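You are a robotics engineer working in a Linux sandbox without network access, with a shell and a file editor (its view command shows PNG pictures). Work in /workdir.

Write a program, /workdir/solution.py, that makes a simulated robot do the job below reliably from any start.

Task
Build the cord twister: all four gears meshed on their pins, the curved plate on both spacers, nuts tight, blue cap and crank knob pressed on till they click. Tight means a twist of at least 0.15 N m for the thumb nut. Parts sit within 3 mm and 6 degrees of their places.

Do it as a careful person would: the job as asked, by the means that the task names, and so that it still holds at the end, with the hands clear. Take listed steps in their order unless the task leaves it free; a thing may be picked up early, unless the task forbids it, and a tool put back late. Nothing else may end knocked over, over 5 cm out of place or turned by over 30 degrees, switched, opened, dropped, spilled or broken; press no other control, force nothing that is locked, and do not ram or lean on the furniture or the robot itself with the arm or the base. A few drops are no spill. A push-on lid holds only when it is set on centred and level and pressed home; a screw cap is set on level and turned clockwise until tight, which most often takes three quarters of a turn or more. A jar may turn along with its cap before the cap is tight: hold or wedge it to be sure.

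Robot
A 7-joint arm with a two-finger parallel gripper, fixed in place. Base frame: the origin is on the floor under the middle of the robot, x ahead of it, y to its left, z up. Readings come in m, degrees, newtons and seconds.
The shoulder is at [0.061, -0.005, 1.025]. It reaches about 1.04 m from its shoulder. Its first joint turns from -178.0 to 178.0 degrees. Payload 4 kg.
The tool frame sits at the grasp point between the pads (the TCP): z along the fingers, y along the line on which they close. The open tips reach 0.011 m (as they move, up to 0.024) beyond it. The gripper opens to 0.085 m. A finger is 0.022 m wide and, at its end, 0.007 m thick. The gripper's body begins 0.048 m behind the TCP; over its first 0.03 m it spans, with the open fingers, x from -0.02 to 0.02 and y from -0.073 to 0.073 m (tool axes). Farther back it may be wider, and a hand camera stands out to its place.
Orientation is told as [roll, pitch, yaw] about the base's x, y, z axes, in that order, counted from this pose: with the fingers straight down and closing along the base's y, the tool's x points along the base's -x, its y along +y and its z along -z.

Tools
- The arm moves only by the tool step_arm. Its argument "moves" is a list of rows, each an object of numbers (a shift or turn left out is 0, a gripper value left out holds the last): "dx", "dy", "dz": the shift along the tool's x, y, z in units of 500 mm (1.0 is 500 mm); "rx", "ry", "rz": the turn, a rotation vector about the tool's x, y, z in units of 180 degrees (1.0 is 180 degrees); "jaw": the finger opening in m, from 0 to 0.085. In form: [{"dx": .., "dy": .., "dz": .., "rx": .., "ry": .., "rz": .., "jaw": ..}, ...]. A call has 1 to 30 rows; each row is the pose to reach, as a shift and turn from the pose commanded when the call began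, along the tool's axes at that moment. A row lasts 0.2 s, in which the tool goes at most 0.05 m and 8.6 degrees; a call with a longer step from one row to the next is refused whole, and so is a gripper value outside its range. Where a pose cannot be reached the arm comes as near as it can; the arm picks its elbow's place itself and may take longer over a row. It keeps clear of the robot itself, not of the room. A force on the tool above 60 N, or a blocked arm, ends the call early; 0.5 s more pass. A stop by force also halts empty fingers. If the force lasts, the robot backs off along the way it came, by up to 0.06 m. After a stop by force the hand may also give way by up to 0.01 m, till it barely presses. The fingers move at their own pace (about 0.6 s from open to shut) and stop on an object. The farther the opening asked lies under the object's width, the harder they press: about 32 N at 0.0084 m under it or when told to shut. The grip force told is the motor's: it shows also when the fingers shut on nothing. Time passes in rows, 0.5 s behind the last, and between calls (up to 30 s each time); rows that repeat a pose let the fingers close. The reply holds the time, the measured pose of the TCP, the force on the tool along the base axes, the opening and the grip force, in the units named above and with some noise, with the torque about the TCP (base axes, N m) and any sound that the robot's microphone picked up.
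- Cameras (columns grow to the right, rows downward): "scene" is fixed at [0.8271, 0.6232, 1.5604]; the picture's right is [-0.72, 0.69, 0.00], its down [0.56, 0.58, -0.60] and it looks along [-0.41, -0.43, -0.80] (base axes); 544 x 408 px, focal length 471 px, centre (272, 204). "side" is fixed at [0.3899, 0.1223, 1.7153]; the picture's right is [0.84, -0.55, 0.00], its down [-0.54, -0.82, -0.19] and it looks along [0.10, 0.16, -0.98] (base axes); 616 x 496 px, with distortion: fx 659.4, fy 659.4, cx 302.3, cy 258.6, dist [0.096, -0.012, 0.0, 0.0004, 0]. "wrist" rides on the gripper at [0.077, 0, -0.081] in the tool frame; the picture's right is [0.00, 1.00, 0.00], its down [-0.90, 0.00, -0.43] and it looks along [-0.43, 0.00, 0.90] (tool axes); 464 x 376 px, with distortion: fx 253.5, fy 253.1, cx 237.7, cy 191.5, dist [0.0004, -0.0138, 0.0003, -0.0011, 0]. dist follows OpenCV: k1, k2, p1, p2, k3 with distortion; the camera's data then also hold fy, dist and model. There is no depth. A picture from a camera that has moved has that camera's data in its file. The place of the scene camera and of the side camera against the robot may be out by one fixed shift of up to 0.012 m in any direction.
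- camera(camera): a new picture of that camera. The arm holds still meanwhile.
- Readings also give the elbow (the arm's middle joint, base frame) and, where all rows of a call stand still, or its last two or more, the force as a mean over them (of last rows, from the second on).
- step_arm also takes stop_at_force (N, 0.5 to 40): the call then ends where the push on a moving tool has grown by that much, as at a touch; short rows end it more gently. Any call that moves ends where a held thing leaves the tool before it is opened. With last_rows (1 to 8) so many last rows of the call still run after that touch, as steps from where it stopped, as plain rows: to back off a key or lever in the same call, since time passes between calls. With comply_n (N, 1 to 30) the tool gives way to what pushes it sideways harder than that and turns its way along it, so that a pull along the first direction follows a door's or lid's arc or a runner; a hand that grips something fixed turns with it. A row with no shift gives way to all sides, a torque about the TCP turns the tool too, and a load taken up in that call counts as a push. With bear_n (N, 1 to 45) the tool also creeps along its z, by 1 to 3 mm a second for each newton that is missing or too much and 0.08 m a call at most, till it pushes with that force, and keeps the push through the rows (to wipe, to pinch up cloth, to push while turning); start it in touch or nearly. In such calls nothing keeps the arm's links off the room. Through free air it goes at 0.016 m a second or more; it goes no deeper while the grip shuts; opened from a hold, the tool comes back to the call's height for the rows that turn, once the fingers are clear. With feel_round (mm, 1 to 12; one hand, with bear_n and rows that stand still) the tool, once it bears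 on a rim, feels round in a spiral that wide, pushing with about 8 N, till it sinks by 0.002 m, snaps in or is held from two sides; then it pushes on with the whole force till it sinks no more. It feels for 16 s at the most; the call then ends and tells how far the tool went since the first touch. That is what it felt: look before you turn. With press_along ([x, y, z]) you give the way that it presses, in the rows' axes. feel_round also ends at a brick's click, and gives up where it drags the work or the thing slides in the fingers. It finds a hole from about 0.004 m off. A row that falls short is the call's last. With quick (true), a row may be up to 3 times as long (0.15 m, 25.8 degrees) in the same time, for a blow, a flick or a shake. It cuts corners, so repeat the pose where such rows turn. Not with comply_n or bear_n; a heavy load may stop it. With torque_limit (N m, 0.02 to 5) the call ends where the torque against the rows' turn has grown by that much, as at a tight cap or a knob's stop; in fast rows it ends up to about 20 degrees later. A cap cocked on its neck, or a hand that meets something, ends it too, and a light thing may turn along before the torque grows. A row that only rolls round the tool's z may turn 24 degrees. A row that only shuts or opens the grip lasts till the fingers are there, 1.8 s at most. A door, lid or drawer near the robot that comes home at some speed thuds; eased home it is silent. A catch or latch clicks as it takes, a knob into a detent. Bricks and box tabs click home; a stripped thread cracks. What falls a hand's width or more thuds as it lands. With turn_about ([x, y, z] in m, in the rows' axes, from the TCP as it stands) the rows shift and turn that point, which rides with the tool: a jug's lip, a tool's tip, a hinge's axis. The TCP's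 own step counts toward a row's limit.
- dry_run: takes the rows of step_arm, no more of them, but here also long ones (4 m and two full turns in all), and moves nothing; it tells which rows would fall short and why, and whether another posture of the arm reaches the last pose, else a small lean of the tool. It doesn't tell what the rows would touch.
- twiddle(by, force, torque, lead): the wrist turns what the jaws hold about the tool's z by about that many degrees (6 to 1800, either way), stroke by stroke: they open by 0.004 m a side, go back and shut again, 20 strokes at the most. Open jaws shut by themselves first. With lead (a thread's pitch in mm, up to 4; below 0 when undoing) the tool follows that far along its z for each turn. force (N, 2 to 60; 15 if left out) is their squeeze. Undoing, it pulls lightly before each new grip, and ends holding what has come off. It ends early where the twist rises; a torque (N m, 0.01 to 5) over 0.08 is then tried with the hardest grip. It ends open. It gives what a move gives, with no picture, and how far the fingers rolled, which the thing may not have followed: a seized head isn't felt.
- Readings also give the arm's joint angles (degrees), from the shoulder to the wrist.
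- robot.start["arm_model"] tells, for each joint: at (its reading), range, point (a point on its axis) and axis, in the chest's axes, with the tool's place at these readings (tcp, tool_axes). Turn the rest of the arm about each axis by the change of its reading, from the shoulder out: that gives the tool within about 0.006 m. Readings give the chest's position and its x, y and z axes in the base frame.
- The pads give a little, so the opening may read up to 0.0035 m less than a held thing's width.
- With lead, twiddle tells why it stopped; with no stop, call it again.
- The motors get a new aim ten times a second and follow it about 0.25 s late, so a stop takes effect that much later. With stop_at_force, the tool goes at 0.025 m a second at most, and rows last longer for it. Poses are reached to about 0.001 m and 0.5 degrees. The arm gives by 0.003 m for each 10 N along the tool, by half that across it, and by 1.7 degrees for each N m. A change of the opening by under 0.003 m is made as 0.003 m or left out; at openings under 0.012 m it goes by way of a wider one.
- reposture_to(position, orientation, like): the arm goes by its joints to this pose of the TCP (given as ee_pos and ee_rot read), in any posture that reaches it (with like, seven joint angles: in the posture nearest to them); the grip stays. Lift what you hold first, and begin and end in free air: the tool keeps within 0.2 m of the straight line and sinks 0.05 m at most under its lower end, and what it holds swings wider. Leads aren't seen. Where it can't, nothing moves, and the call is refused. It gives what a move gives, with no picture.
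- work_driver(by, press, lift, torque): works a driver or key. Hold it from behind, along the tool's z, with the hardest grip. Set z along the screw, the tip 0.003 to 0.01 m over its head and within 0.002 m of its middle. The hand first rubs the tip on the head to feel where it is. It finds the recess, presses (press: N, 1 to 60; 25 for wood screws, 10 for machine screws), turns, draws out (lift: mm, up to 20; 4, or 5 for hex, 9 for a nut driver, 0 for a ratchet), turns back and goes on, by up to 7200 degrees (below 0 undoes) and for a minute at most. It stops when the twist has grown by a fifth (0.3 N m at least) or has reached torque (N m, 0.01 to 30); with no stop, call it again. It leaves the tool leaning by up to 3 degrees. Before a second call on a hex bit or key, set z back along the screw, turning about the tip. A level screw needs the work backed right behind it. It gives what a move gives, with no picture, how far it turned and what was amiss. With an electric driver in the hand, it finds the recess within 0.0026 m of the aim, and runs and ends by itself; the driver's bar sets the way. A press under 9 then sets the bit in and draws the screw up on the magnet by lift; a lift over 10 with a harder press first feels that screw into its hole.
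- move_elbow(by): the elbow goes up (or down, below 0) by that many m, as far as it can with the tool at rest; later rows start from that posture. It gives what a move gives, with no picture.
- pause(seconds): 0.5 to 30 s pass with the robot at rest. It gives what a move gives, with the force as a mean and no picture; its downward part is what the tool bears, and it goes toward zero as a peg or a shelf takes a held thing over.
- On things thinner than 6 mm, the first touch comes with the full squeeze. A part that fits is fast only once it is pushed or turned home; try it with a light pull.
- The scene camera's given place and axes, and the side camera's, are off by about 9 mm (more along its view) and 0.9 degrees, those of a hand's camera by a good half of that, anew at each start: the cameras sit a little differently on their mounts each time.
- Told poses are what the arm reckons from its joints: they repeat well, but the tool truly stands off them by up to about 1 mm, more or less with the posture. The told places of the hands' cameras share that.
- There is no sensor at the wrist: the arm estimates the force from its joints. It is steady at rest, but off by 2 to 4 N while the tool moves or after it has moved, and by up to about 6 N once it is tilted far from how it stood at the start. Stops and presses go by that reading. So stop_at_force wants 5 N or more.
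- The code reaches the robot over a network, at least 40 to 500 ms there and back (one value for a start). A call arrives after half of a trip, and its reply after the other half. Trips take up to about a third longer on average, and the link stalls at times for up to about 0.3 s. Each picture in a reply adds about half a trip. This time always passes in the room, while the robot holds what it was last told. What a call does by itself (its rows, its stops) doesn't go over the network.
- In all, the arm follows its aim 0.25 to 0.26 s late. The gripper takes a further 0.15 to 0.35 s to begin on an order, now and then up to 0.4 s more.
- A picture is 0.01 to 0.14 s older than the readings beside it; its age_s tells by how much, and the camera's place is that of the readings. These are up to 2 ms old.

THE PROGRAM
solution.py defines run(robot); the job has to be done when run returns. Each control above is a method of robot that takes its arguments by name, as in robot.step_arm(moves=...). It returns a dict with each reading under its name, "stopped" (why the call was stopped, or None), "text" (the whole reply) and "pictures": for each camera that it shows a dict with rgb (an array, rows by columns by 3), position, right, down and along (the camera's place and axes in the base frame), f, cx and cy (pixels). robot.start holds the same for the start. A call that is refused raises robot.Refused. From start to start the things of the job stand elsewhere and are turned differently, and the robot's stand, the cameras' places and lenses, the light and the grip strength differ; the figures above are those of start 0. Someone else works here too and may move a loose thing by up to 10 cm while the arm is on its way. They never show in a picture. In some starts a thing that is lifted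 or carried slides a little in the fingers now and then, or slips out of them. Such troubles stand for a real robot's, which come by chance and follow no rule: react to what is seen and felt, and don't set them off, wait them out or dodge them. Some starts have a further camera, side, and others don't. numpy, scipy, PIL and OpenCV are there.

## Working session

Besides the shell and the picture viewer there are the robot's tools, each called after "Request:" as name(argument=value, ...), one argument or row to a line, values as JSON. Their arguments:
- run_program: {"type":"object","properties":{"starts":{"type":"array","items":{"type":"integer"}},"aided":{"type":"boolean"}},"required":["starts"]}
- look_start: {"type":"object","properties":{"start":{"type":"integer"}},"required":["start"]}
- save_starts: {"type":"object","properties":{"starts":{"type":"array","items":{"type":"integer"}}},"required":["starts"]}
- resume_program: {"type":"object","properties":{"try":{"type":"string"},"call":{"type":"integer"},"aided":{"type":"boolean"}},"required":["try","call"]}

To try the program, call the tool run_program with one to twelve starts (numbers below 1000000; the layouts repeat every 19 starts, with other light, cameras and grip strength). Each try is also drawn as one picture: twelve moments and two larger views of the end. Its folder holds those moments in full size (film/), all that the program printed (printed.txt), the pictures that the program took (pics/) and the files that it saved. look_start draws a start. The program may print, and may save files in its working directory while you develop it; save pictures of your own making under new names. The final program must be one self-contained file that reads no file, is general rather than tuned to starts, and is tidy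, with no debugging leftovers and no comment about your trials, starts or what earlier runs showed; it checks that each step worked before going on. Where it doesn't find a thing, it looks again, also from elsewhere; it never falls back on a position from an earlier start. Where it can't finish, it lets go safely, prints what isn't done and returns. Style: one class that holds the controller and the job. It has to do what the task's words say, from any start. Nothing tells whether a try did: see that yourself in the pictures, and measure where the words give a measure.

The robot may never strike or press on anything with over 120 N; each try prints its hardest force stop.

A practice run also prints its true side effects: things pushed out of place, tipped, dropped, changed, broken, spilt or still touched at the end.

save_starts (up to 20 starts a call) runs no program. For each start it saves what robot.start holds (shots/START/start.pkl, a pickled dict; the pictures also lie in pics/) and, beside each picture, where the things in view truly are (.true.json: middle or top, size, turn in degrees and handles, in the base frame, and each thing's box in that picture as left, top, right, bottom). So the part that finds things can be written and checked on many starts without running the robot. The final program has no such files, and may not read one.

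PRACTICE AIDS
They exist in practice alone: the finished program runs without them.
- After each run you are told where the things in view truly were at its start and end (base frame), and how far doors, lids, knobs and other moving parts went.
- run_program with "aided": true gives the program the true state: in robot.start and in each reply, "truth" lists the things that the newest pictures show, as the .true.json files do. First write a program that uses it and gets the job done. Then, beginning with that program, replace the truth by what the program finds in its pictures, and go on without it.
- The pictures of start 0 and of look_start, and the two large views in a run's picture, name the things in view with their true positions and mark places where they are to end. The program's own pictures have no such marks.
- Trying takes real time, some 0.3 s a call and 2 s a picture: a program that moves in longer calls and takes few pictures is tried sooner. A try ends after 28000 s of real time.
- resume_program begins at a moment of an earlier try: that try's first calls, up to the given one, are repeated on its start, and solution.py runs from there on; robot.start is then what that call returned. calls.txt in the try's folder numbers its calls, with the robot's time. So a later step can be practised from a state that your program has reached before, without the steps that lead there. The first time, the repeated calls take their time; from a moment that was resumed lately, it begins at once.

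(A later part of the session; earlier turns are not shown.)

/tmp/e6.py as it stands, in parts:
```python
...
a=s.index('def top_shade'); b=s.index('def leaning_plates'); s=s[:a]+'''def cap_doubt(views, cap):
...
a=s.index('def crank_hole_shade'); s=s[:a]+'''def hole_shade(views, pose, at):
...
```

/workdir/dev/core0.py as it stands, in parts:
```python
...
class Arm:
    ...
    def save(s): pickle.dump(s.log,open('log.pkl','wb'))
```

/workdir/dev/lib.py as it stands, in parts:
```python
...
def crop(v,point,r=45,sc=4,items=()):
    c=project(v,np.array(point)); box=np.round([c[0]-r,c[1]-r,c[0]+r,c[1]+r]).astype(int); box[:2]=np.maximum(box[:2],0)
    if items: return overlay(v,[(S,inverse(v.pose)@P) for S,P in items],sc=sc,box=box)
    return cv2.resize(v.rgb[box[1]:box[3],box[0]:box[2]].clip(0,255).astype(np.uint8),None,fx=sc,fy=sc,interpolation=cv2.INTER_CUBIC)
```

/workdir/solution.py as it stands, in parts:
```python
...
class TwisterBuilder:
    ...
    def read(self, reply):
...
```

```bash
cd /workdir; export OMP_NUM_THREADS=1; cmp solution.py dev/final_031.py && echo same; cat dev/chk.py; ls runs/031_start400; ls runs/031_start400/film; head -5 runs/031_start400/calls.txt; cat <<'E' | python3 dev/chk.py
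400|524 384 788 -45|516 375 796|516 427 805 552 412 805 567 375 805|551 335 788 475 411 788|533 393 798|551 335 808 475 411 808|515 375 818|502 355 813
401|524 383 788 -45|516 375 796|567 375 805 516 427 805 552 411 805|476 411 788 551 335 788|534 393 798|552 335 808 476 411 808|516 375 818|506 352 813
402|601 302 788 -44|593 294 796|592 346 805 644 294 805 629 331 805|552 330 788 629 254 788|611 312 798|552 330 808 629 254 808|593 294 818|573 279 813
403|525 384 788 -45|517 376 796|553 412 805 517 428 805 569 376 805|552 336 788 477 412 788|535 394 798|477 412 808 553 336 808|517 376 818|503 356 813
404|313 523 788 -44|305 514 796|340 552 805 356 516 805 303 566 805|263 550 788 341 476 788|322 533 798|263 549 808 342 475 808|304 514 818|288 497 813
405|560 347 788 -45|551 339 796|588 375 805 603 339 805 551 390 805|587 298 788 511 375 788|569 357 798|587 299 808 511 375 808|551 339 818|538 319 813
406|504 319 787 -135|496 327 795|532 291 804 547 327 805 496 275 803|456 292 786 531 368 788|513 309 797|531 368 808 455 291 806|495 327 817|485 349 812
407|489 419 788 -45|481 411 796|517 447 805 533 411 805 481 463 805|440 447 788 516 371 788|498 429 798|440 447 808 517 371 808|481 411 818|457 404 813
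408|490 347 788 -45|482 339 796|533 339 805 518 375 805 481 390 805|441 374 788 518 299 788|499 357 798|441 375 808 517 299 808|481 339 818|468 318 813
409|563 345 788 -44|554 337 796|554 389 805 591 374 805 607 338 805|591 298 788 514 372 788|573 355 798|514 372 808 592 297 808|555 337 818|538 319 813
410|603 340 788 -133|595 348 796|596 296 805 632 312 805 647 349 805|556 311 788 629 389 788|614 331 798|630 389 808 556 311 808|595 348 818|579 366 813
411|529 310 788 -45|521 301 796|573 302 805 520 354 805 557 338 805|480 337 788 557 261 788|539 319 798|557 261 808 480 337 808|521 301 818|512 278 813
E
```

```text
same
import sys
exec(open('/workdir/solution.py').read())
# per line: start | base | red | 3 hooks | 2 spacers | plate | 2 nuts | cap | knob   (mm, yaw where it matters)
for line in sys.stdin:
    if not line.strip(): continue
    F=[np.array(f.split(),float) for f in line.split('|')]
    B=frame(F[1][:3]*MM,turn([0,0,F[1][3]])); red=F[2]; phase=red[3]-F[1][3]
    top=shifted(B,(793.9-788)*MM*UP*0); loc=lambda f: apply(inverse(B),f[:3]*MM)/MM
    out=[];mesh=[]
    def err(K,f,mid,z):
        best=min(range(K.count),key=lambda s:np.hypot(*(apply(seat_of(K,s,phase),mid)[:2]/MM-loc(f)[:2])))
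        S=seat_of(K,best,phase); d=loc(f)[:2]-apply(S,mid)[:2]/MM
        out.append((np.hypot(*d),abs(loc(f)[2]-z),K.name,best))
        return S
    err(RED_GEAR,red,0*UP,8)
    for f in F[3:6]: S=err(HOOK_GEAR,f,0*UP,17); mesh.append(wrap(f[3]-F[1][3]-heading(S[:3,0]),36))
    for f in F[6:8]: err(SPACER,f,0*UP,0)
    err(PLATE,F[8],np.array([0,.0254,0]),10)
    for f in F[9:11]: err(NUT,f,0*UP,20)
    err(CAP,F[11],0*UP,30); err(KNOB,F[12],0*UP,25)
    assert len({o[2:] for o in out})==11
    print(int(F[0][0]),'worst sideways %.1f mm, height %.1f mm; mesh'%(max(o[0] for o in out),max(o[1] for o in out)),np.round(mesh,1),'plate turn',F[8][3]-F[1][3])
calls.txt
film
film.png
pics
printed.txt
solution.py
00_0s.png
01_31s.png
02_98s.png
03_129s.png
04_165s.png
05_235s.png
06_293s.png
07_414s.png
08_511s.png
09_733s.png
10_1085s.png
11_1178s.png
1 15.1 s reposture_to
2 15.1 s camera
3 16.4 s step_arm
4 16.4 s camera
5 18.8 s step_armTraceback (most recent call last):
  File "/workdir/dev/chk.py", line 7, in <module>
    B=frame(F[1][:3]*MM,turn([0,0,F[1][3]])); red=F[2]; phase=red[3]-F[1][3]
                                                              ~~~^^^
IndexError: index 3 is out of bounds for axis 0 with size 3
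```

View /workdir/runs/031_start404/film.png

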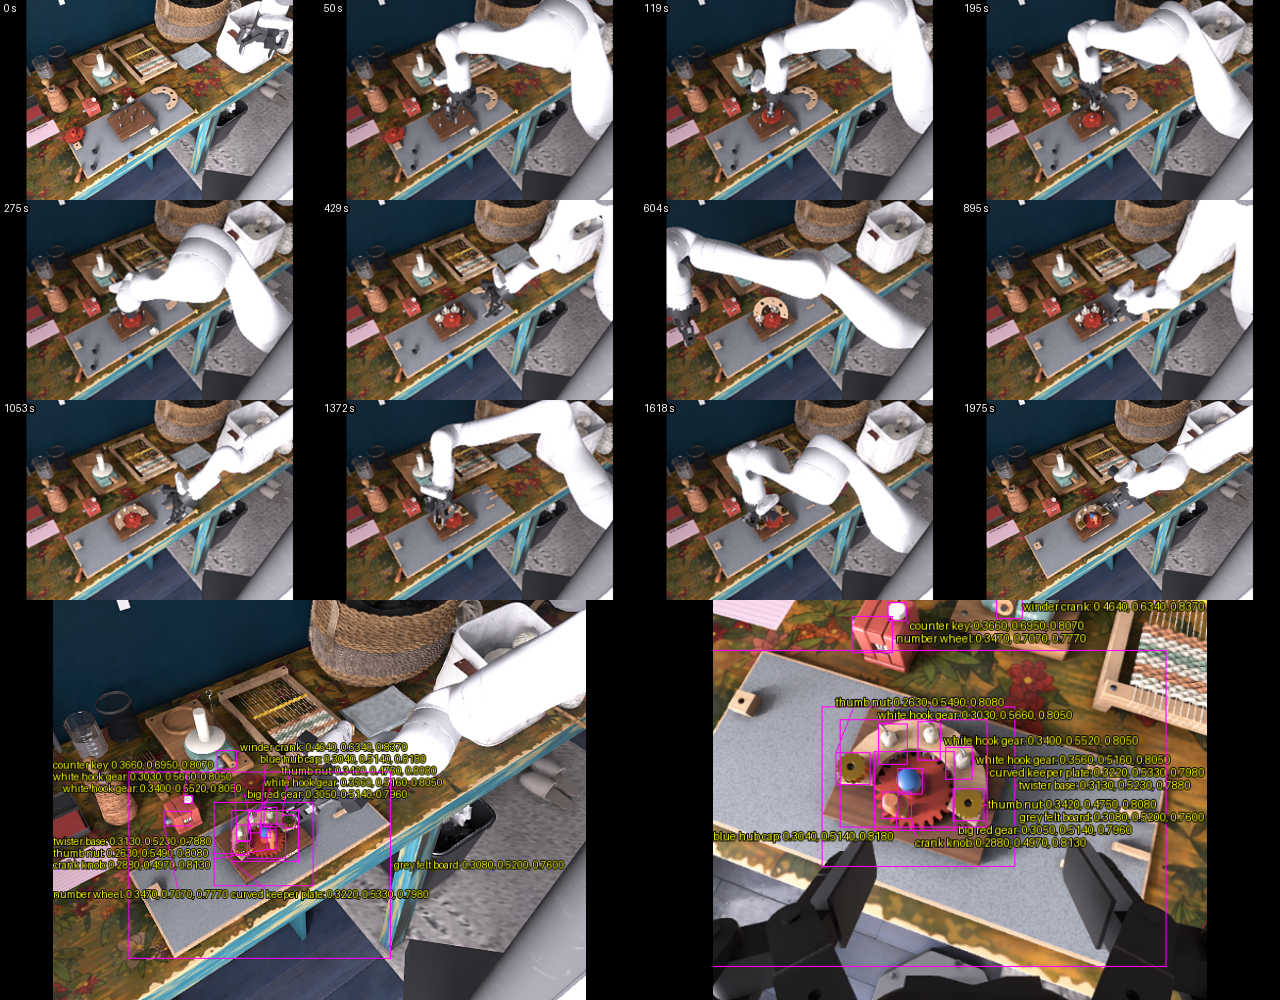

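```bash
cd /workdir; export OMP_NUM_THREADS=1; cat > /tmp/end031.txt <<'E'
400|524 384 788 -45|516 375 796 -125|516 427 805 -25|552 412 805 -139|567 375 805 -42|551 335 788|475 411 788|533 393 798 -45|551 335 808|475 411 808|515 375 818|502 355 813
401|524 383 788 -45|516 375 796 -114|567 375 805 -30|516 427 805 -119|552 411 805 123|476 411 788|551 335 788|534 393 798 -45|552 335 808|476 411 808|516 375 818|506 352 813
402|601 302 788 -44|593 294 796 -144|592 346 805 23|644 294 805 77|629 331 805 52|552 330 788|629 254 788|611 312 798 -44|552 330 808|629 254 808|593 294 818|573 279 813
403|525 384 788 -45|517 376 796 -124|553 412 805 1|517 428 805 -168|569 376 805 -117|552 336 788|477 412 788|535 394 798 -45|477 412 808|553 336 808|517 376 818|503 356 813
404|313 523 788 -44|305 514 796 -134|340 552 805 -40|356 516 805 95|303 566 805 -66|263 550 788|341 476 788|322 533 798 -44|263 549 808|342 475 808|304 514 818|288 497 813
405|560 347 788 -45|551 339 796 -124|588 375 805 -34|603 339 805 -5|551 390 805 -96|587 298 788|511 375 788|569 357 798 -45|587 299 808|511 375 808|551 339 818|538 319 813
406|504 319 787 -135|496 327 795 116|532 291 804 -122|547 327 805 65|496 275 803 156|456 292 786|531 368 788|513 309 797 -135|531 368 808|455 291 806|495 327 817|485 349 812
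407|489 419 788 -45|481 411 796 -165|517 447 805 136|533 411 805 163|481 463 805 -143|440 447 788|516 371 788|498 429 798 -45|440 447 808|517 371 808|481 411 818|457 404 813
408|490 347 788 -45|482 339 796 -123|533 339 805 29|518 375 805 38|481 390 805 -168|441 374 788|518 299 788|499 357 798 -45|441 375 808|517 299 808|481 339 818|468 318 813
409|563 345 788 -44|554 337 796 -133|554 389 805 107|591 374 805 -154|607 338 805 125|591 298 788|514 372 788|573 355 798 -44|514 372 808|592 297 808|555 337 818|538 319 813
410|603 340 788 -133|595 348 796 132|596 296 805 7|632 312 805 161|647 349 805 27|556 311 788|629 389 788|614 331 798 -133|630 389 808|556 311 808|595 348 818|579 366 813
411|529 310 788 -45|521 301 796 -112|573 302 805 -69|520 354 805 -13|557 338 805 -23|480 337 788|557 261 788|539 319 798 -45|557 261 808|480 337 808|521 301 818|512 278 813
E
python3 dev/chk.py < /tmp/end031.txt
python3 - <<'E'
from PIL import Image,ImageDraw
import glob
ims=[]
for s in range(400,412):
    f=sorted(glob.glob(f'/workdir/runs/031_start{s}/pics/*wrist.png'))
    im=Image.open(f[-2]).convert('RGB').crop((112,50,372,290)).resize((325,300),Image.LANCZOS); ImageDraw.Draw(im).text((4,4),str(s),fill='yellow'); ims.append(im)
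S=Image.new('RGB',(1300,900))
for i,im in enumerate(ims): S.paste(im,(325*(i%4),300*(i//4)))
S.save('/workdir/v/a.png')
E
```

```text
400 worst sideways 0.8 mm, height 0.0 mm; mesh [-1.  2. -0.] plate turn 0.0
401 worst sideways 0.9 mm, height 0.0 mm; mesh [2.4 3.4 2.4] plate turn 0.0
402 worst sideways 1.2 mm, height 0.0 mm; mesh [-2. -2.  0.] plate turn 0.0
403 worst sideways 0.9 mm, height 0.0 mm; mesh [ 0.4  2.4 -0.6] plate turn 0.0
404 worst sideways 1.2 mm, height 0.0 mm; mesh [4. 4. 5.] plate turn 0.0
405 worst sideways 0.9 mm, height 0.0 mm; mesh [1.4 3.4 2.4] plate turn 0.0
406 worst sideways 0.9 mm, height 1.0 mm; mesh [3.4 1.4 2.4] plate turn 0.0
407 worst sideways 0.9 mm, height 0.0 mm; mesh [1. 1. 1.] plate turn 0.0
408 worst sideways 0.9 mm, height 0.0 mm; mesh [3.8 3.8 4.8] plate turn 0.0
409 worst sideways 1.2 mm, height 0.0 mm; mesh [0.4 0.4 0.4] plate turn 0.0
410 worst sideways 1.4 mm, height 0.0 mm; mesh [-7. -6. -5.] plate turn 0.0
411 worst sideways 1.0 mm, height 0.0 mm; mesh [4.2 6.2 5.2] plate turn 0.0
```

View /workdir/v/a.png

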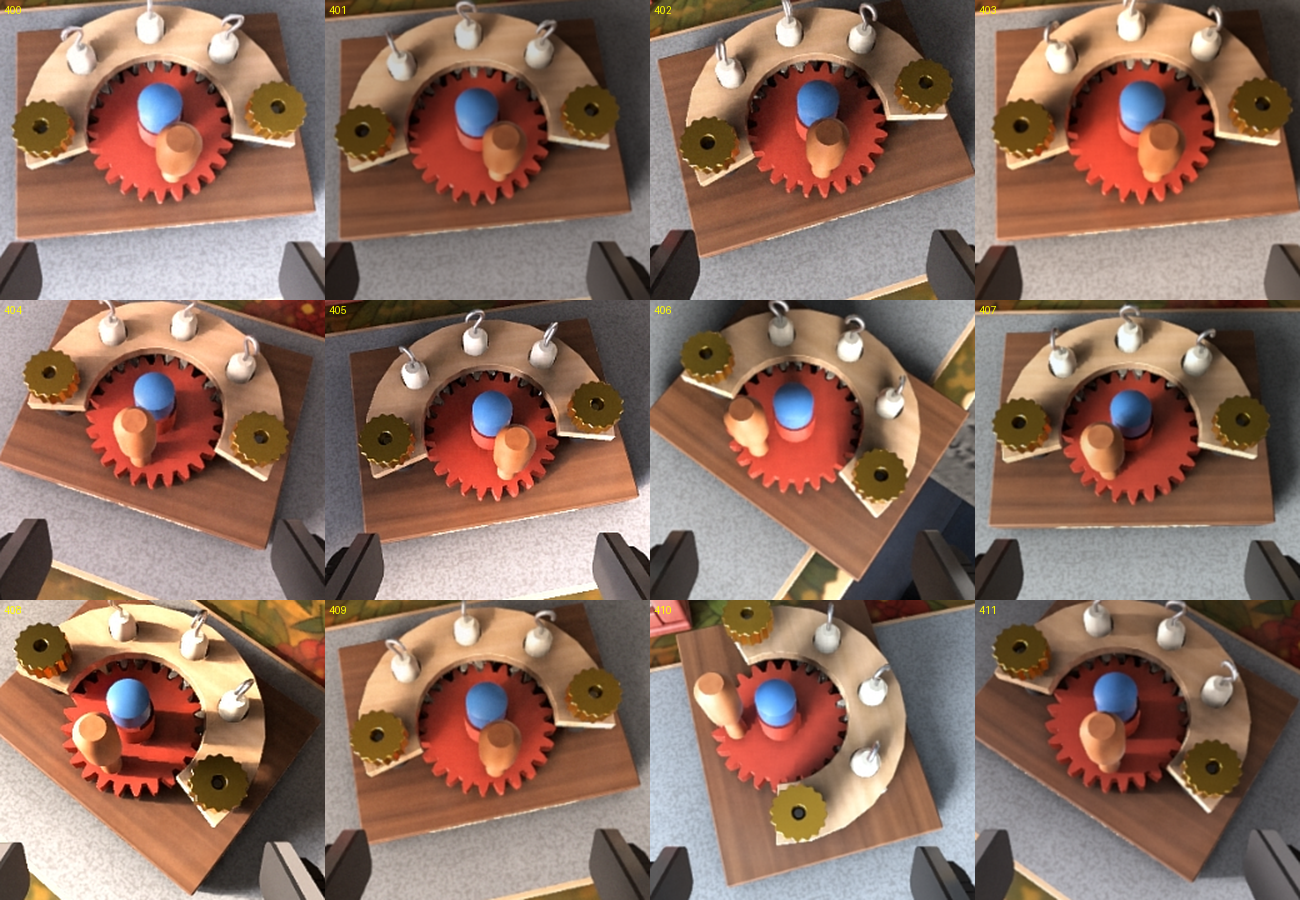

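```bash
cd /workdir; cat src/d_kit.py src/e_search.py src/f_hand.py src/g_board.py
```

```text
# ---------------------------------------------------------------- the kit

BOARD_SIZE = np.array([500, 210]) * MM
BOARD_HEIGHT = 9.2 * MM
BASE_SIZE = np.array([158.8, 122.9]) * MM
BASE_HEIGHT = 22 * MM
AXLE = np.array([0, -12.0])
GEAR_PINS = [AXLE + 51.8 * direction(a)[:2] for a in (45, 90, 135)]
STUDS = [AXLE + 54.0 * direction(a)[:2] for a in (-3, 183)]
CRANK_HOLE = np.array([24.5, 0, 10])

BOARD_SLAB = [slab(box_outline(*BOARD_SIZE / MM), 0, BOARD_HEIGHT / MM, 0.5)]
BASE_SLAB = [slab(box_outline(*BASE_SIZE / MM), -22, 0, 1.1)]
AXLE_SOLIDS = [lathe([(9, 0), (9, 0.4)], [(9, 0.4)], AXLE),
               lathe([(4, 0.4), (4, 28), (3, 29), (3, 36), (2, 37)],
                     [(4, 28), (3, 36), (2, 37)], AXLE)]
PIN_SOLIDS = [[lathe([(6, 0), (6, 0.4)], [(6, 0.4)], at),
               lathe([(2.95, 0.4), (2.95, 14.8), (2, 15.8)], [(2.95, 14.8), (2, 15.8)], at)]
              for at in GEAR_PINS]
STUD_SOLIDS = [[lathe([(2.9, 0), (2.9, 29), (2, 30)],
                      [(2.9, 0), (2.9, 20), (2.9, 29), (2, 30)], at)]
               for at in STUDS]
BASE_SOLIDS = BASE_SLAB + AXLE_SOLIDS + sum(PIN_SOLIDS + STUD_SOLIDS, [])


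def skin_of(solids):
    """Points about a millimetre apart on the surface of the solids."""
    span = np.arange(-80, 80.1) * MM
    low, high = min(solid.low for solid in solids), max(solid.high for solid in solids)
    levels = np.linspace(low + 0.1 * MM, high - 0.1 * MM, int((high - low) / MM))
    grid = np.stack(np.meshgrid(span, span, levels), -1)
    filled = inside(solids, grid)
    return grid[filled & ~ndimage.binary_erosion(filled)], grid[ndimage.binary_erosion(filled)]


def kind(name, count, solids, colour, grip, width, rests, tilts, teeth=0, rough=None, hull=()):
    """A kind of part, standing on z = 0.

    colour is a mean and a spread of tints, grip the span of heights that the pads may hold,
    rests its tilts on level ground and tilts all that it may have.  rough is a plainer shape
    for the first search, and hull what else takes up room.
    """
    bulk = solids + list(hull)
    skin, body = skin_of(bulk)
    body = body[inside(solids, body)]
    return Record(name=name, count=count, solids=solids, rough=rough or solids, bulk=bulk,
                  colour=np.array(colour, np.float32), grip=np.array(grip) * MM, width=width * MM,
                  rests=rests, tilts=tilts, teeth=teeth, skin=skin, middle=UP * body.mean(0),
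                  core=body[np.random.default_rng(0).choice(len(body), 60)],
                  top=max(solid.high for solid in bulk), radius=np.hypot(*skin[:, :2].T).max())


def plate_outline():
    arc = np.array([direction(a)[:2] for a in np.linspace(-14.6, 194.6, 22)])
    return np.r_[67.9 * arc, 37.7 * arc[::-1]]


def knurl_outline():
    return np.array([(11.9 if i % 2 else 13.6) * direction(11.25 * i)[:2] for i in range(32)])


RED_GEAR = kind(
    "big red gear", 1,
    [prism(toothed(24, [(32.5, 3.0), (35.8, 2.2), (38.75, 0.9)]), 0, 10,
           [(*CRANK_HOLE[:2], 3.2)], gap=2.5),
     lathe([(11, 10), (11, 28)], [(11, 10), (11, 28), (4.2, 28)])],
    [(0.9, 0.05, -0.1), (0.35, 0.15, 0.8)], (11.5, 28), 22, [0], (0, 8, 14, 22, 32, 42, 52),
    teeth=24)
HOOK_LYING, HOOK_RIM, HOOK_RIM_WIDTH = 112, 4.6 * MM, 35 * MM
HOOK_GEAR = kind(
    "white hook gear", 3,
    [prism(toothed(10, [(11.5, 2.0), (15, 2.1), (17.8, 0.9)]), 0, 9.3, gap=2, ribbed=True),
     lathe([(6.95, 9.3), (6.95, 24.3), (4, 29)], [(3.1, 0), (6.95, 24.3), (4, 29)])],
    [(0.03, 0.08, 0.28), (0.12, 0.15, 0.45)], (10.8, 24), 14,
    [0, HOOK_LYING], (0, 20, 40, 70, 92, HOOK_LYING, 123, 137, 155), teeth=10,
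    hull=[lathe([(1.5, 29), (1.5, 33), (6, 38), (6, 43), (3, 46)])])
SPACER = kind(
    "black spacer", 2,
    [lathe([(8.5, 0), (8.5, 14)], [(8.5, 0), (3.35, 0), (8.5, 14), (3.35, 14)])],
    [(0.02, 0, -0.8), (0.13, 0.15, 0.5)], (0, 14), 17, [0, 90], (0, 25, 45, 65, 90))
PLATE = kind(
    "curved plate", 1,
    [prism(plate_outline(), 0, 6, [(*(at - AXLE), 7.7) for at in GEAR_PINS]
           + [(*(at - AXLE), 3.55) for at in STUDS], gap=2.5)],
    [(0.17, 0.22, 0.3), (0.12, 0.14, 0.4)], (0, 6), 30.2, [0], (0, 5, 11))
NUT_COLLAR = lathe([(7.5, 0), (7.5, 5)], [(7.5, 0), (3.35, 0)])
NUT = kind(
    "thumb nut", 2, [prism(knurl_outline(), 5, 14, [(0, 0, 3.35)], gap=2), NUT_COLLAR],
    [(0.25, 0.95, -0.6), (0.15, 0.35, 0.8)], (5, 14), 26.6,
    [0, 90, 180], (0, 18, 36, 54, 72, 90, 125, 160, 180), teeth=16,
    rough=[lathe([(12.9, 5), (12.9, 14)], [(12.9, 5), (12.9, 14), (3.35, 14)]), NUT_COLLAR])
CAP = kind(
    "blue hub cap", 1,
    [lathe([(9.5, 0), (9.5, 12.1), (6.5, 13.7), (3.3, 14.7), (0, 15)],
           [(9.5, 0), (3.2, 0), (9.5, 12.1)])],
    [(-0.45, -0.33, 0), (0.25, 0.2, 0.8)], (0, 12), 19,
    [0, 90, 180], (0, 25, 50, 70, 90, 125, 155, 180))
KNOB = kind(
    "crank knob", 1,
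    [lathe([(2, 0), (2.9, 1), (2.9, 9)], [(2, 0)]),
     lathe([(5.1, 9), (4.2, 23.7), (8.4, 37.6), (8.55, 49.5), (8.1, 56), (4.2, 60.2)],
           [(5.1, 9), (4.2, 60.2)])],
    [(0.43, 0.4, -0.15), (0.15, 0.17, 0.7)], (37, 56), 17, [90], (58, 70, 80, 90, 100))
KNOB_NECK, KNOB_NECK_WIDTH = 16 * MM, 10.2 * MM
SPACER_FLIP = frame(SPACER.top * UP, turn([180, 0, 0]))
PINS = Record(skin=skin_of(BASE_SOLIDS[1:])[0])
KINDS = [RED_GEAR, HOOK_GEAR, SPACER, PLATE, NUT, CAP, KNOB]


def seat(at, height, angle=0.0):
    """A place on the base, from millimetres."""
    return frame(np.r_[at[:2], height] * MM, turn([0, 0, angle]))


def seat_of(part_kind, slot, phase):
    """Where a part belongs on the base, when the red gear is turned by phase."""
    if part_kind is HOOK_GEAR:
        toward = heading(GEAR_PINS[slot] - AXLE)
        return seat(GEAR_PINS[slot], 0.4, toward + 162 + 2.4 * (toward - phase))
    if part_kind is KNOB:
        return seat(AXLE + CRANK_HOLE[0] * direction(phase)[:2], 1.4)
    if part_kind is RED_GEAR:
        return seat(AXLE, 0.4, phase)
    if part_kind is SPACER or part_kind is NUT:
        return seat(STUDS[slot], 0 if part_kind is SPACER else 20)
    return seat(AXLE, 14 if part_kind is PLATE else 29)

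# ---------------------------------------------------------------- finding a part's pose

def tints(rgb, white):
    """Redness, yellowness and lightness of colours, as logarithms against the grey felt."""
    r, g, b = np.moveaxis(np.log((rgb + 8) / (white + 8)), -1, 0)
    return np.stack([r - g, g - b, (r + g + b) / 3], -1).astype(np.float32)


def likeness(rgb, white, part_kind):
    """How like a part's colour these colours are, allowing for a picture that is too bright."""
    (redness, yellowness, lightness), spread = part_kind.colour
    logs = np.array([redness, 0, -yellowness]) + lightness - (redness - yellowness) / 3
    expected = tints(np.minimum((white + 8) * np.exp(logs) - 8, 255), white)
    return 1 / (1 + 0.25 * (((tints(rgb, white) - expected) / spread) ** 2).sum(-1) ** 1.5)


def clue_maps(view, part_kind, middle, reach):
    """Round a pixel: how strong the edges are in eight directions, then the colour's likeness."""
    size = 2 * reach + 1
    patch = cv2.getRectSubPix(view.rgb, (size, size), tuple(map(float, middle)))
    patch = cv2.GaussianBlur(patch, (0, 0), 0.7)
    level = cv2.GaussianBlur(patch.mean(2), (0, 0), 3) + 40
    gx, gy = (cv2.Sobel(patch, -1, *d) / (4 * level[..., None]) for d in ((1, 0), (0, 1)))
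    xx, xy, yy = (gx * gx).sum(2), (gx * gy).sum(2), (gy * gy).sum(2)
    maps = []
    for a in np.arange(8) * np.pi / 8:
        c, s = np.cos(a), np.sin(a)
        across = c * c * xx + 2 * c * s * xy + s * s * yy
        maps.append(across / (across + 4 * (xx + yy - across) + 0.15 ** 2))
    maps.append(likeness(patch, view.white, part_kind))
    spots = np.stack(np.meshgrid(*[np.arange(size) - reach] * 2), -1) + middle
    return np.where(in_sight(view, spots), np.array(maps), 0.15).astype(np.float32)


def attitudes(part_kind):
    """Rotations that sample the ways in which a part may rest."""
    phases = {10: (0, 9, 18, 27), 24: (0, 5, 10)}.get(part_kind.teeth, [0])
    found = []
    for tilt in part_kind.tilts:
        step = 10 if part_kind is KNOB or tilt == HOOK_LYING else 20
        count = max(1, int(round(360 * np.sin(np.radians(tilt)) / step)))
        count = max(count, 8) if 0 < tilt < 180 else count
        found += [turn(tilt * direction(a)) @ turn([0, 0, phase])
                  for a in np.arange(count) * 360 / count for phase in phases]
    return found


def resting(part_kind, spot, rotation):
    """The pose of a part that is turned so, with its middle over a spot on level ground."""
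    lowest = (part_kind.skin @ rotation[2]).min()
    return frame(spot - rotation @ part_kind.middle * [1, 1, 0] - lowest * UP, rotation)


def search_poses(views, part_kind, poses, spread):
    """Each pose, shifted by up to spread to where it best explains the pictures, after its
    score; the best come first."""
    steps = [np.linspace(-s, s, 2 * int(round(s / (1.2 * MM))) + 1) for s in spread]
    middle = np.mean([apply(pose, part_kind.middle) for pose in poses], 0)
    places = middle + np.stack(np.meshgrid(*steps), -1).reshape(-1, 3)
    size = np.linalg.norm(part_kind.skin - part_kind.middle, axis=1).max()
    looks = []
    for view in views:
        centre = np.round(project(view, middle))
        shifts = np.round(project(view, places) - centre).astype(int)
        slack = np.abs(shifts).max()
        extent = int(1.5 * size * view.focal[0] / apply(inverse(view.pose), middle)[2]) + 3
        maps = clue_maps(view, part_kind, centre, extent + slack)
        windows = np.lib.stride_tricks.sliding_window_view(maps, (2 * slack + 1,) * 2, (1, 2))
        looks.append((view, centre, shifts + slack, extent, windows))
    results = []
    for pose in poses:
        total = 0
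        for view, centre, shifts, extent, windows in looks:
            local = inverse(view.pose) @ pose
            uv, normal = trace(view, local, visible_edges(part_kind.rough, inverse(local)[:3, 3]))
            bins = np.round(np.arctan2(normal[:, 1], normal[:, 0]) * 8 / np.pi).astype(int) % 8
            core = pixels(view, apply(local, part_kind.core))
            for layer, spots, weight in ((bins, uv, 1.0), (8, core, 0.5)):
                x, y = np.clip(np.round(spots - centre).astype(int) + extent, 0, 2 * extent).T
                total = total + weight * windows[layer, y, x].mean(0)[shifts[:, 1], shifts[:, 0]]
        best = total.argmax()
        results.append((total[best] / len(views), shifted(pose, places[best] - middle)))
    return sorted(results, key=lambda result: -result[0])


FREE = (3, 3, 3, 8, 8, 10)
LEVEL = (3, 3, 1, 0.01, 0.01, 10)


def refine_pose(views, part_kind, pose, sigma, reaches=(3.5, 2.5, 2, 1.5, 1.5), solids=None,
                pivot=None):
    """Fits a part's pose to the edges.  Returns it with a score between 0 and about 1.
    sigma tells how far it may shift and turn in the pivot's frame."""
    pivot = frame(apply(pose, part_kind.middle)) if pivot is None else pivot
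    solids = solids or part_kind.solids

    def posed(values):
        return nudged(pivot, values) @ inverse(pivot) @ pose

    def layout(values):
        return [(view, solids, inverse(view.pose) @ posed(values)) for view in views]

    values, shares = fit_edges(layout, np.zeros(6), sigma, reaches)
    if np.isnan(shares).all():
        return pose, 0.0
    colour = []
    for view, _, local in layout(values):
        core = apply(local, part_kind.core)
        uv = pixels(view, core)
        uv = uv[in_sight(view, uv, core[:, 2])]
        if len(uv):
            colour.append(likeness(sample(view.rgb, uv[None]), view.white, part_kind).mean())
    return posed(values), np.nanmean(shares) + 0.3 * (np.mean(colour or [0]) - 0.5)


def farthest(part_kind, a, b):
    """The longest way that a point of a part goes from one pose to another."""
    return np.linalg.norm(apply(b - a, part_kind.skin), axis=1).max()


def fit_part(views, part_kind, pose, sigma):
    """As refine_pose, but it also tries the turns that bring small details into place."""
    if part_kind is NUT:
        pose, _ = refine_pose(views, NUT, pose, sigma, (3.5, 2.5, 2), NUT.rough)
        return max((refine_pose(views, NUT, pose @ spin(a), sigma, (2, 1.5, 1.5))
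                    for a in (0, 7.5, 15)), key=lambda fit: fit[1])
    pose, score = refine_pose(views, part_kind, pose, sigma)
    if part_kind is RED_GEAR:
        pose = max((pose @ spin(a) for a in range(0, 360, 15)),
                   key=lambda turned: hole_shade(views, turned, CRANK_HOLE))
    return pose, score


def hole_shade(views, pose, at):
    """How much darker than its rim a place on a part is, where there may be a hole."""
    rings = [apply(pose, circle(r, at[2], at[:2], 1.2)[:, :3] * MM) for r in (1.5, 5.5)]
    shades = []
    for view in views:
        inner, outer = (project(view, ring) for ring in rings)
        if in_sight(view, outer).all():
            hole, rim = (sample(view.rgb, uv[None])[0].max(1) + 10 for uv in (inner, outer))
            shades.append(np.log(np.percentile(rim, 30) / hole.mean()))
    return np.mean(shades or [0])


# ---------------------------------------------------------------- the hand and the arm

MOUNT = frame([0.077, 0, -0.0813], turn([0, -25.5, 0]) @ turn([0, 0, 90]))
WIDEST = 85 * MM
RELEASE_GAP = 7 * MM
UPPER_ARM, FOREARM, WRIST = 0.4208, 0.3143, 0.3095


def tip_reach(opening):
    """How far the fingertips stand beyond the tool's origin."""
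    return np.sqrt((57.5 * MM) ** 2 - (opening / 2 - 5.7 * MM) ** 2) - 33.4 * MM


def finger_blocks(opening):
    """One finger as convex blocks: half widths along x and (y, z) corners, in millimetres."""
    y, z = opening / 2 / MM, tip_reach(opening) / MM
    shut = 1 - opening / WIDEST
    heel, knuckle = (y + 25.7, z - 51), (62 - 7 * shut ** 2, -87.5 + 24 * shut)

    def link(*joints):
        return [joint + 6.5 * direction(a)[:2] for joint in joints for a in range(0, 360, 45)]

    return [(8.5, [(y, z), (y + 7.5, z), (y + 7.5, z - 2.5), (y, z - 2.5)]),
            (11, [(y, z - 2.5), (y + 7.5, z - 2.5), (y + 7.5, z - 38), (y, z - 38)]),
            (7.5, [(y + 7, z - 3), (y + 11, z - 8), (y + 14.5, z - 38), (y + 7, z - 38)]),
            (19.5, link((y + 7.8, z - 44.5), (13.2, -77.7))),
            (13, link((y + 7.8, z - 46), heel, knuckle))]


def block_corners(half, outline, side):
    return np.array([(x, side * y, z) for x in (-half, half) for y, z in outline]) * MM


def finger_mask(view, mount, opening, margin):
    """The pixels that the fingers cover."""
    mask = np.zeros(view.rgb.shape[:2], np.uint8)
    for block in finger_blocks(opening):
        for side in (-1, 1):
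            points = apply(inverse(mount), block_corners(*block, side))
            uv = points[:, :2] / np.maximum(points[:, 2:], 0.01) * view.focal + view.centre
            cv2.fillConvexPoly(mask, cv2.convexHull(np.round(uv).astype(np.int32)), 1)
    return cv2.dilate(mask, disc(margin)) > 0


def attitude(pose, shoulder):
    """The tool's lean as a rotation vector, and its yaw, counted so that it never wraps."""
    lean = swing(-UP, pose[:3, 2])
    easy = heading(pose[:3, 3] - shoulder) + 180
    return np.r_[turn_vector(lean)[:2], easy + wrap(heading(-lean.T @ pose[:3, 0]) - easy)]


def route(start, end, shoulder, stride=45 * MM):
    """Poses one row apart from start to end; the wrist turns the way that its joint allows."""
    first, last = attitude(start, shoulder), attitude(end, shoulder)
    shift = end[:3, 3] - start[:3, 3]
    count = int(max(np.linalg.norm(shift) / stride, np.linalg.norm(last - first) / 8)) + 1
    while True:
        poses = [start]
        for t in np.arange(1, count + 1) / count:
            x, y, yaw = first + t * (last - first)
            poses.append(frame(start[:3, 3] + t * shift, turn([x, y, 0]) @ tool_axes(yaw)))
        if all(np.linalg.norm(turn_vector(inverse(a) @ b)) < 8.4 for a, b in zip(poses, poses[1:])):
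            return poses[1:]
        count += 1


def row(step):
    """A shift and turn of the tool in the units of step_arm."""
    values = np.r_[step[:3, 3] / 0.5, turn_vector(step) / 180]
    return dict(zip(("dx", "dy", "dz", "rx", "ry", "rz"), map(float, values)))


def about(axis, angles):
    """Rotation matrices about y or z by an array of angles in radians."""
    return Rotation.from_rotvec(np.ravel(angles)[:, None] * np.eye(3)[axis]).as_matrix()


def three_joints(matrices):
    """The angles (z, y, z) that make up each rotation."""
    m = matrices
    return (np.arctan2(m[:, 1, 2], m[:, 0, 2]), np.arccos(np.clip(m[:, 2, 2], -1, 1)),
            np.arctan2(m[:, 2, 1], -m[:, 2, 0]))


def postures(poses, shoulder):
    """For each tool pose, how strained the arm's easiest posture is, and its joint angles."""
    reach = poses[:, :3, 3] - WRIST * poses[:, :3, 2] - shoulder
    length = np.linalg.norm(reach, axis=1)
    bend = np.arccos(np.clip((length ** 2 - UPPER_ARM ** 2 - FOREARM ** 2)
                             / (2 * UPPER_ARM * FOREARM), -1, 1))
    line = (about(2, np.arctan2(reach[:, 1], reach[:, 0]))
            @ about(1, np.arccos(reach[:, 2] / length)))
    raised = about(1, -np.arctan2(FOREARM * np.sin(bend), UPPER_ARM + FOREARM * np.cos(bend)))
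    strains, joints = [], []
    for swivel in (0, -20, 20, -40, 40):
        upper = line @ turn([0, 0, swivel]) @ raised
        q1, q2, q3 = three_joints(upper)
        hand = (upper @ about(1, bend)).transpose(0, 2, 1) @ poses[:, :3, :3] @ turn([0, 0, 180])
        q5, q6, q7 = three_joints(hand)
        for flip, sign in ((0, 1), (np.pi, -1)):
            q = wrap(np.degrees(np.c_[q1, q2, -q3, bend, flip - q5, sign * q6, flip - q7]))
            beyond = np.c_[np.abs(q[:, 3] - 81) - 46, np.abs(q[:, 4]) - 125, np.abs(q[:, 5]) - 97,
                           (np.abs(q[:, 6]) - 115) / 2.5, (20 - np.abs(q[:, 5])) / 2.5] / 14
            strains.append((np.maximum(beyond, 0) ** 3).sum(1) + (swivel / 100) ** 2 + 0.03 * flip)
            joints.append(q)
    best, each = np.argmin(strains, 0), np.arange(len(poses))
    return np.array(strains)[best, each], np.array(joints)[best, each]


def pose_at(joints, shoulder):
    """The tool's pose at these joint angles."""
    pose = frame(shoulder)
    for roll, bend, length in zip(joints[0:6:2] * [1, -1, -1], joints[1::2],
                                  (UPPER_ARM, FOREARM, WRIST)):
        pose = pose @ spin(roll) @ frame(axes=turn([0, bend, 0])) @ frame(length * UP)
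    return pose @ spin(180 - joints[6])


SIGHT_LINE = turn([0, -12, 0]) @ UP


def viewpoint(target, distance, yaw, lean, shoulder):
    """A tool pose from which the camera sees the target clear of the fingers; the tool is
    tipped outward as far as the arm needs to get there."""
    sideways = unit(np.cross(target - shoulder, UP))
    poses = []
    for tip in range(0, 50, 4):
        axes = turn(tip * sideways) @ tool_axes(yaw, lean)
        poses.append(frame(target - axes @ (distance * SIGHT_LINE + MOUNT[:3, 3]), axes))
    strain, _ = postures(np.array(poses), shoulder)
    return poses[np.argmin(np.maximum(strain, 0.3))]


# ---------------------------------------------------------------- finding the board

def box_mean(image, size, cell):
    return cv2.blur(image, tuple(2 * int(round(s / cell / 2)) + 1 for s in size))


def spot_board(view, shoulder):
    """Where a picture shows a grey board with a brown base on it: its pose and a score."""
    cell = 8 * MM
    span = np.arange(-1.15, 1.15, cell)
    grid = np.stack(np.meshgrid(span, span, [0.0]), -1)[:, :, 0]
    within_reach = np.abs(np.linalg.norm(grid, axis=2) - 0.6) < 0.3
    ring = BOARD_SIZE + 50 * MM
    share = BOARD_SIZE.prod() / ring.prod()
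    soft = cv2.GaussianBlur(view.rgb, (0, 0), 1.0)
    redness, yellowness, lightness = np.moveaxis(tints(soft, 140.0), -1, 0)
    grey = (np.abs(redness + 0.02) < 0.13) & (np.abs(yellowness + 0.03) < 0.16) & (lightness > -0.8)
    brown = (redness > 0.08) & (yellowness > -0.03) & (yellowness < redness + 0.1)
    clues = np.dstack([grey, brown]).astype(np.float32)
    best = (None, 0.0)
    for drop in np.arange(0.12, 0.43, 0.05):
        middle = shoulder - drop * UP
        plan = sample(clues, project(view, middle + grid), cv2.BORDER_CONSTANT)
        for yaw in range(0, 180, 4):
            spots = grid @ turn([0, 0, yaw]).T
            grey, brown = np.moveaxis(sample(plan, (spots[..., :2] - span[0]) / cell), -1, 0)
            on = box_mean(grey, BOARD_SIZE, cell)
            round_it = (box_mean(grey, ring, cell) - share * on) / (1 - share)
            score = (on - round_it + 0.3 * box_mean(brown - grey, (0.1, 0.1), cell)) * within_reach
            at = np.unravel_index(score.argmax(), score.shape)
            if score[at] > best[1]:
                outward = yaw + 180 * (spots[at] @ direction(yaw + 90) < 0)
                best = frame(middle + spots[at] - BOARD_HEIGHT * UP) @ spin(outward), score[at]
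    return best
```

```bash
cd /workdir; cat src/i_spots.py; echo ------; grep -n -i -E "truth|open\(|pickle|np\.load|np\.save|imwrite|import |start[0-9]|debug|TODO|trial|earlier run" solution.py; grep -n "^class " solution.py; python3 - <<'E'
import ast,re,collections
src=open('/workdir/solution.py').read(); t=ast.parse(src)
names=collections.Counter(re.findall(r'[A-Za-z_][A-Za-z_0-9]*',src))
defs=[n.name for n in ast.walk(t) if isinstance(n,ast.FunctionDef)]+[x.id for n in t.body if isinstance(n,ast.Assign) for tg in n.targets for x in ast.walk(tg) if isinstance(x,ast.Name)]
print('unused:',[d for d in defs if names[d]<2])
E
```

```text
# ---------------------------------------------------------------- where parts may be

def footprint(part_kind, rotation):
    """Filters for the mean within a part's outline, and for that in a ring round it."""
    points = (part_kind.skin - part_kind.middle) @ rotation.T
    reach = int(np.abs(points[:, :2]).max() / CELL) + 9
    x, y = np.round(points[:, :2] / CELL).astype(int).T + reach
    filled = np.zeros((2 * reach + 1,) * 2, np.uint8)
    filled[y, x] = 1
    inner = cv2.erode(filled, disc(1))
    ring = cv2.dilate(filled, disc(7)) - cv2.dilate(filled, disc(2))
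    return np.float32(inner / inner.sum()), np.float32(ring / ring.sum())


def likely_spots(part_kind, alike, rise, doubt, count):
    """Where this kind of part may be: (score, point in the map, rotation).  The maps tell the
    colour's likeness, the rise over all that is known, and what to take off the score."""
    raised = 0.1 + 0.9 / (1 + np.exp((4 * MM - rise) / (1.5 * MM)))
    tallest = max(part_kind.top, 2 * part_kind.radius) if part_kind.width < 20 * MM else 32 * MM
    tallest += 30 * MM if part_kind.radius > 30 * MM else 0
    evidence = raised * (0.15 + 0.85 * np.nan_to_num(alike))
    evidence = np.float32(evidence * (rise < tallest + 8 * MM))
    if part_kind is KNOB:
        rotations = [turn([0, 0, yaw]) @ turn([0, 90, 0]) for yaw in range(0, 360, 15)]
    else:
        rotations = [turn([0, 0, yaw]) for yaw in range(0, 360, 4 if part_kind is PLATE else 360)]
    crowding = np.float32(0.7 * evidence + 0.3 * raised)
    scores = np.array([cv2.filter2D(evidence, -1, inner) - cv2.filter2D(crowding, -1, ring)
                       for inner, ring in (footprint(part_kind, r) for r in rotations)])
    best, score = scores.argmax(0), scores.max(0) - doubt
    spots = []
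    for _ in range(count):
        at = np.unravel_index(score.argmax(), score.shape)
        spots.append((score[at], MAP_GRID[at], rotations[best[at]]))
        apart = 40 * MM if part_kind is KNOB else 1.6 * part_kind.radius
        score[np.linalg.norm(MAP_GRID - MAP_GRID[at], axis=2) < apart] = -1
    return spots


def best_views(views, point, count=3):
    """The views that show a point clear of the fingers, and from nearest."""
    margin = np.array([direction(a) for a in range(0, 360, 90)]) * 15 * MM
    seeing = [view for view in views if in_sight(view, project(view, point + margin)).all()]
    return sorted(seeing, key=lambda view: np.linalg.norm(view.pose[:3, 3] - point))[:count]


def unrest(part_kind, pose, ground):
    """By how much a pose, given in the map's frame, sinks in, floats or would topple."""
    skin = apply(pose, part_kind.skin)
    under = np.array([ground[cells_of(skin + CELL * direction(a))] for a in range(0, 360, 90)])
    sunk, gaps = (under.min(0) - skin[:, 2]).max(), skin[:, 2] - under.max(0)
    if part_kind is PLATE:
        return max(sunk - 1.5 * MM, gaps.min() - 10 * MM, 0)
    touching = skin[gaps < max(gaps.min(), 0) + 1.2 * MM, :2]
    feet = cv2.convexHull(np.float32(touching / MM))
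    over = -cv2.pointPolygonTest(feet, tuple(apply(pose, part_kind.middle)[:2] / MM), True) * MM
    return max(sunk - 1.5 * MM, gaps.min() - 1.5 * MM, 0) + np.clip(over - MM, 0, 5 * MM)


def settled(part_kind, pose):
    """The pose turned into the nearest way of resting on level ground, if one is near."""
    axis = pose[:3, 2]
    tilt = min(part_kind.rests, key=lambda rest: abs(rest - tilt_of(pose)))
    if abs(tilt - tilt_of(pose)) > 18:
        return None
    wanted = turn(tilt * direction(heading(axis) + 90)) @ UP
    pivot = frame(apply(pose, part_kind.middle))
    return frame(pivot[:3, 3], swing(axis, wanted)) @ inverse(pivot) @ pose


def is_among(thing, things):
    return any(thing is other for other in things)


def is_lying(part):
    return 90 in part.kind.rests and abs(tilt_of(part.pose) - 90) < 20


def is_toppled(part):
    return part.kind is HOOK_GEAR and tilt_of(part.pose) > 60


def misfit(part_kind, pose, heights):
    """How ill a pose, given in the map's frame, agrees with the measured heights.  A smooth
    round back is measured too low, nearer to the height of its outline."""
    skin = apply(pose, part_kind.skin)
    rows, columns = cells_of(skin)
    measured = heights[rows.min():rows.max() + 1, columns.min():columns.max() + 1]
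    top = np.zeros_like(measured)
    np.maximum.at(top, (rows - rows.min(), columns - columns.min()), np.float32(skin[:, 2]))
    inner = cv2.erode(np.uint8(top > 0), disc(1), borderValue=0) > 0
    slack = 4 * MM if is_lying(Record(kind=part_kind, pose=pose)) else 0
    errors = np.maximum(measured - top, top - slack - measured)[inner] / MM
    errors = np.clip(np.nan_to_num(errors, nan=4), 0, 8)
    return 0.04 * max(errors.mean() - 2.5, 0) if inner.any() else 0.0


def peg_tint(views, knob):
    """How far from grey the pictures are where this pose has the knob's steel peg."""
    peg = apply(knob, np.outer(np.linspace(2, 6.5, 6), UP) * MM)
    seen = [tints(sample(view.rgb, project(view, peg)[None])[0], view.white) for view in views]
    return np.median(np.abs(np.vstack(seen)[:, :2]).sum(1))


def cap_doubt(views, cap):
    """What to take off a pose that has the cap's dome where its hole is seen, or the reverse."""
    upright = np.sign(cap[2, 2])
    shade = hole_shade(views, cap, [0, 0, 13.5 if upright > 0 else 0])
    return np.clip((shade - 0.4) * upright, 0, 0.3) if abs(cap[2, 2]) > 0.5 else 0.0


def leaning_plates(spot, yaw, site):
    """Poses of the plate, round a spot of the map, that lie on the plane of the heights there."""
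    across = (PLATE.skin[::20] @ turn([0, 0, yaw]).T * [1, 1, 0]) @ site.table[:3, :3]
    heights = site.heights[cells_of(spot + across)]
    terms, near = across + UP, np.isfinite(heights)
    for reach in (20, 10, 5, 3, 3):
        plane = np.linalg.lstsq(terms[near], heights[near], rcond=None)[0]
        near = np.abs(terms @ plane - heights) < reach * MM
    lean = swing(UP, site.table[:3, :3] @ np.r_[-plane[:2], 1])
    place = apply(site.table, [*spot[:2], plane[2] - PLATE.top])
    return [frame(place, lean) @ spin(yaw + a) for a in range(-8, 9, 2)]


def unlikelihood(part_kind, pose, site):
    """What to take off a pose's score for not agreeing with the heights or not resting."""
    on_map = inverse(site.table) @ pose
    return (misfit(part_kind, on_map, site.heights)
            + min(0.02 * unrest(part_kind, on_map, site.ground) / MM, 0.2))


def starting_poses(views, part_kind, spot, rotation, site, slack):
    """A few unlike poses round a spot of the map that are worth fitting: the best upright one,
    the best others, and one that is turned as expected."""
    reach = np.linalg.norm(MAP_GRID - spot * [1, 1, 0], axis=2) < part_kind.radius + slack
    low, high = site.ground[reach].min(), site.ground[reach].max()
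    high += 8 * MM if part_kind is PLATE else 0
    place = apply(site.table, [*spot[:2], (low + high) / 2])
    rotations, spread = attitudes(part_kind), (slack, slack, (high - low) / 2 + MM)
    if part_kind is PLATE:
        yaw = heading(rotation[:, 0])
        rotations = [r @ turn([0, 0, yaw + a]) for r in rotations for a in (-3, 0, 3)]
        expected = search_poses(views, PLATE, leaning_plates(spot, yaw, site),
                                (slack, slack, 2 * MM))
    else:
        expected = search_poses(views, part_kind, [resting(part_kind, place, rotation)], spread)
    poses = [resting(part_kind, place, r) for r in rotations]
    found = search_poses(views, part_kind, poses, spread)
    starts = [pose for _, pose in found if tilt_of(pose) < 1][:1]
    apart = min(17, np.degrees(4 * MM / part_kind.radius))
    for _, pose in sorted(found[:60], key=lambda f: unlikelihood(part_kind, f[1], site) / 2 - f[0]):
        if len(starts) < 6 and all(angle_between(pose[:3, 2], p[:3, 2]) > apart for p in starts):
            starts.append(pose)
    return starts + [pose for _, pose in expected[:1] if tilt_of(pose) > 1]


def fitted_from(views, part_kind, start, site):
    """The part fitted to the pictures from a pose, freely or as it would rest on level ground."""
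    fits = [(*fit_part(views, part_kind, start, FREE), 0.0)]
    level = settled(part_kind, start if tilt_of(start) < 1 else fits[0][0])
    if level is not None:
        fits.append((*fit_part(views, part_kind, level, LEVEL), 0.04))
    parts = []
    for pose, score, credit in fits:
        score += credit - unlikelihood(part_kind, pose, site)
        if part_kind is KNOB:
            score -= np.clip(0.7 * (peg_tint(views, pose) - 0.25), 0, 0.3)
        if part_kind is CAP:
            score -= cap_doubt(views, pose)
        if part_kind is SPACER and tilt_of(pose) > 100:
            pose = pose @ SPACER_FLIP
        parts.append(Record(kind=part_kind, pose=pose, score=score))
    return max(parts, key=lambda part: part.score)


def identify(views, part_kind, spot, rotation, site, slack):
    """The part that may rest round a spot of the map, with its pose and how well that fits.
    The site has the map's frame (table), its ground and its measured heights."""
    return max((fitted_from(views, part_kind, start, site)
                for start in starting_poses(views, part_kind, spot, rotation, site, slack)),
               key=lambda part: part.score)


def polished(views, part, site):
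    """A poor fit tried anew from poses that are turned a little, for teeth easily mislead."""
    middle = frame(part.kind.middle)
    for axis in np.r_[np.eye(3), -np.eye(3), np.eye(3), -np.eye(3)]:
        if part.score < 0.65:
            start = part.pose @ middle @ frame(axes=turn(9 * axis)) @ inverse(middle)
            other = fitted_from(views, part.kind, start, site)
            part = other if other.score > part.score + 0.03 else part
    return part


def overlap(a, b):
    """Whether two parts would take up the same room."""
    return any(inside(q.kind.bulk, apply(inverse(q.pose) @ p.pose, p.kind.core)).mean() > 0.08
               for p, q in ((a, b), (b, a)))
------
7:from itertools import product
8:from types import SimpleNamespace as Record
10:import cv2
11:import numpy as np
12:from scipy import ndimage
13:from scipy.spatial.transform import Rotation
943:    trials = []
946:        trials.append(fit(alike + turned, BASE_SLAB, base, start, (8, 6, 4, 3, 2)))
947:        if np.nanmin(trials[-1][1]) > 0.5:
949:    values, _ = max(trials, key=lambda trial: np.nanmean(trial[1]))
1572:        self.todo = [Record(kind=part_kind, slot=slot, failures=0)
2291:        self.todo = missing + self.todo
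2379:        while self.todo:
2380:            step = self.todo[0]
2384:                self.todo, self.clicked, again = self.todo[1:], False, False
2415:            names = ", ".join(step.kind.name for step in self.todo)
1556:class TwisterBuilder:
unused: ['run', '__init__']
```

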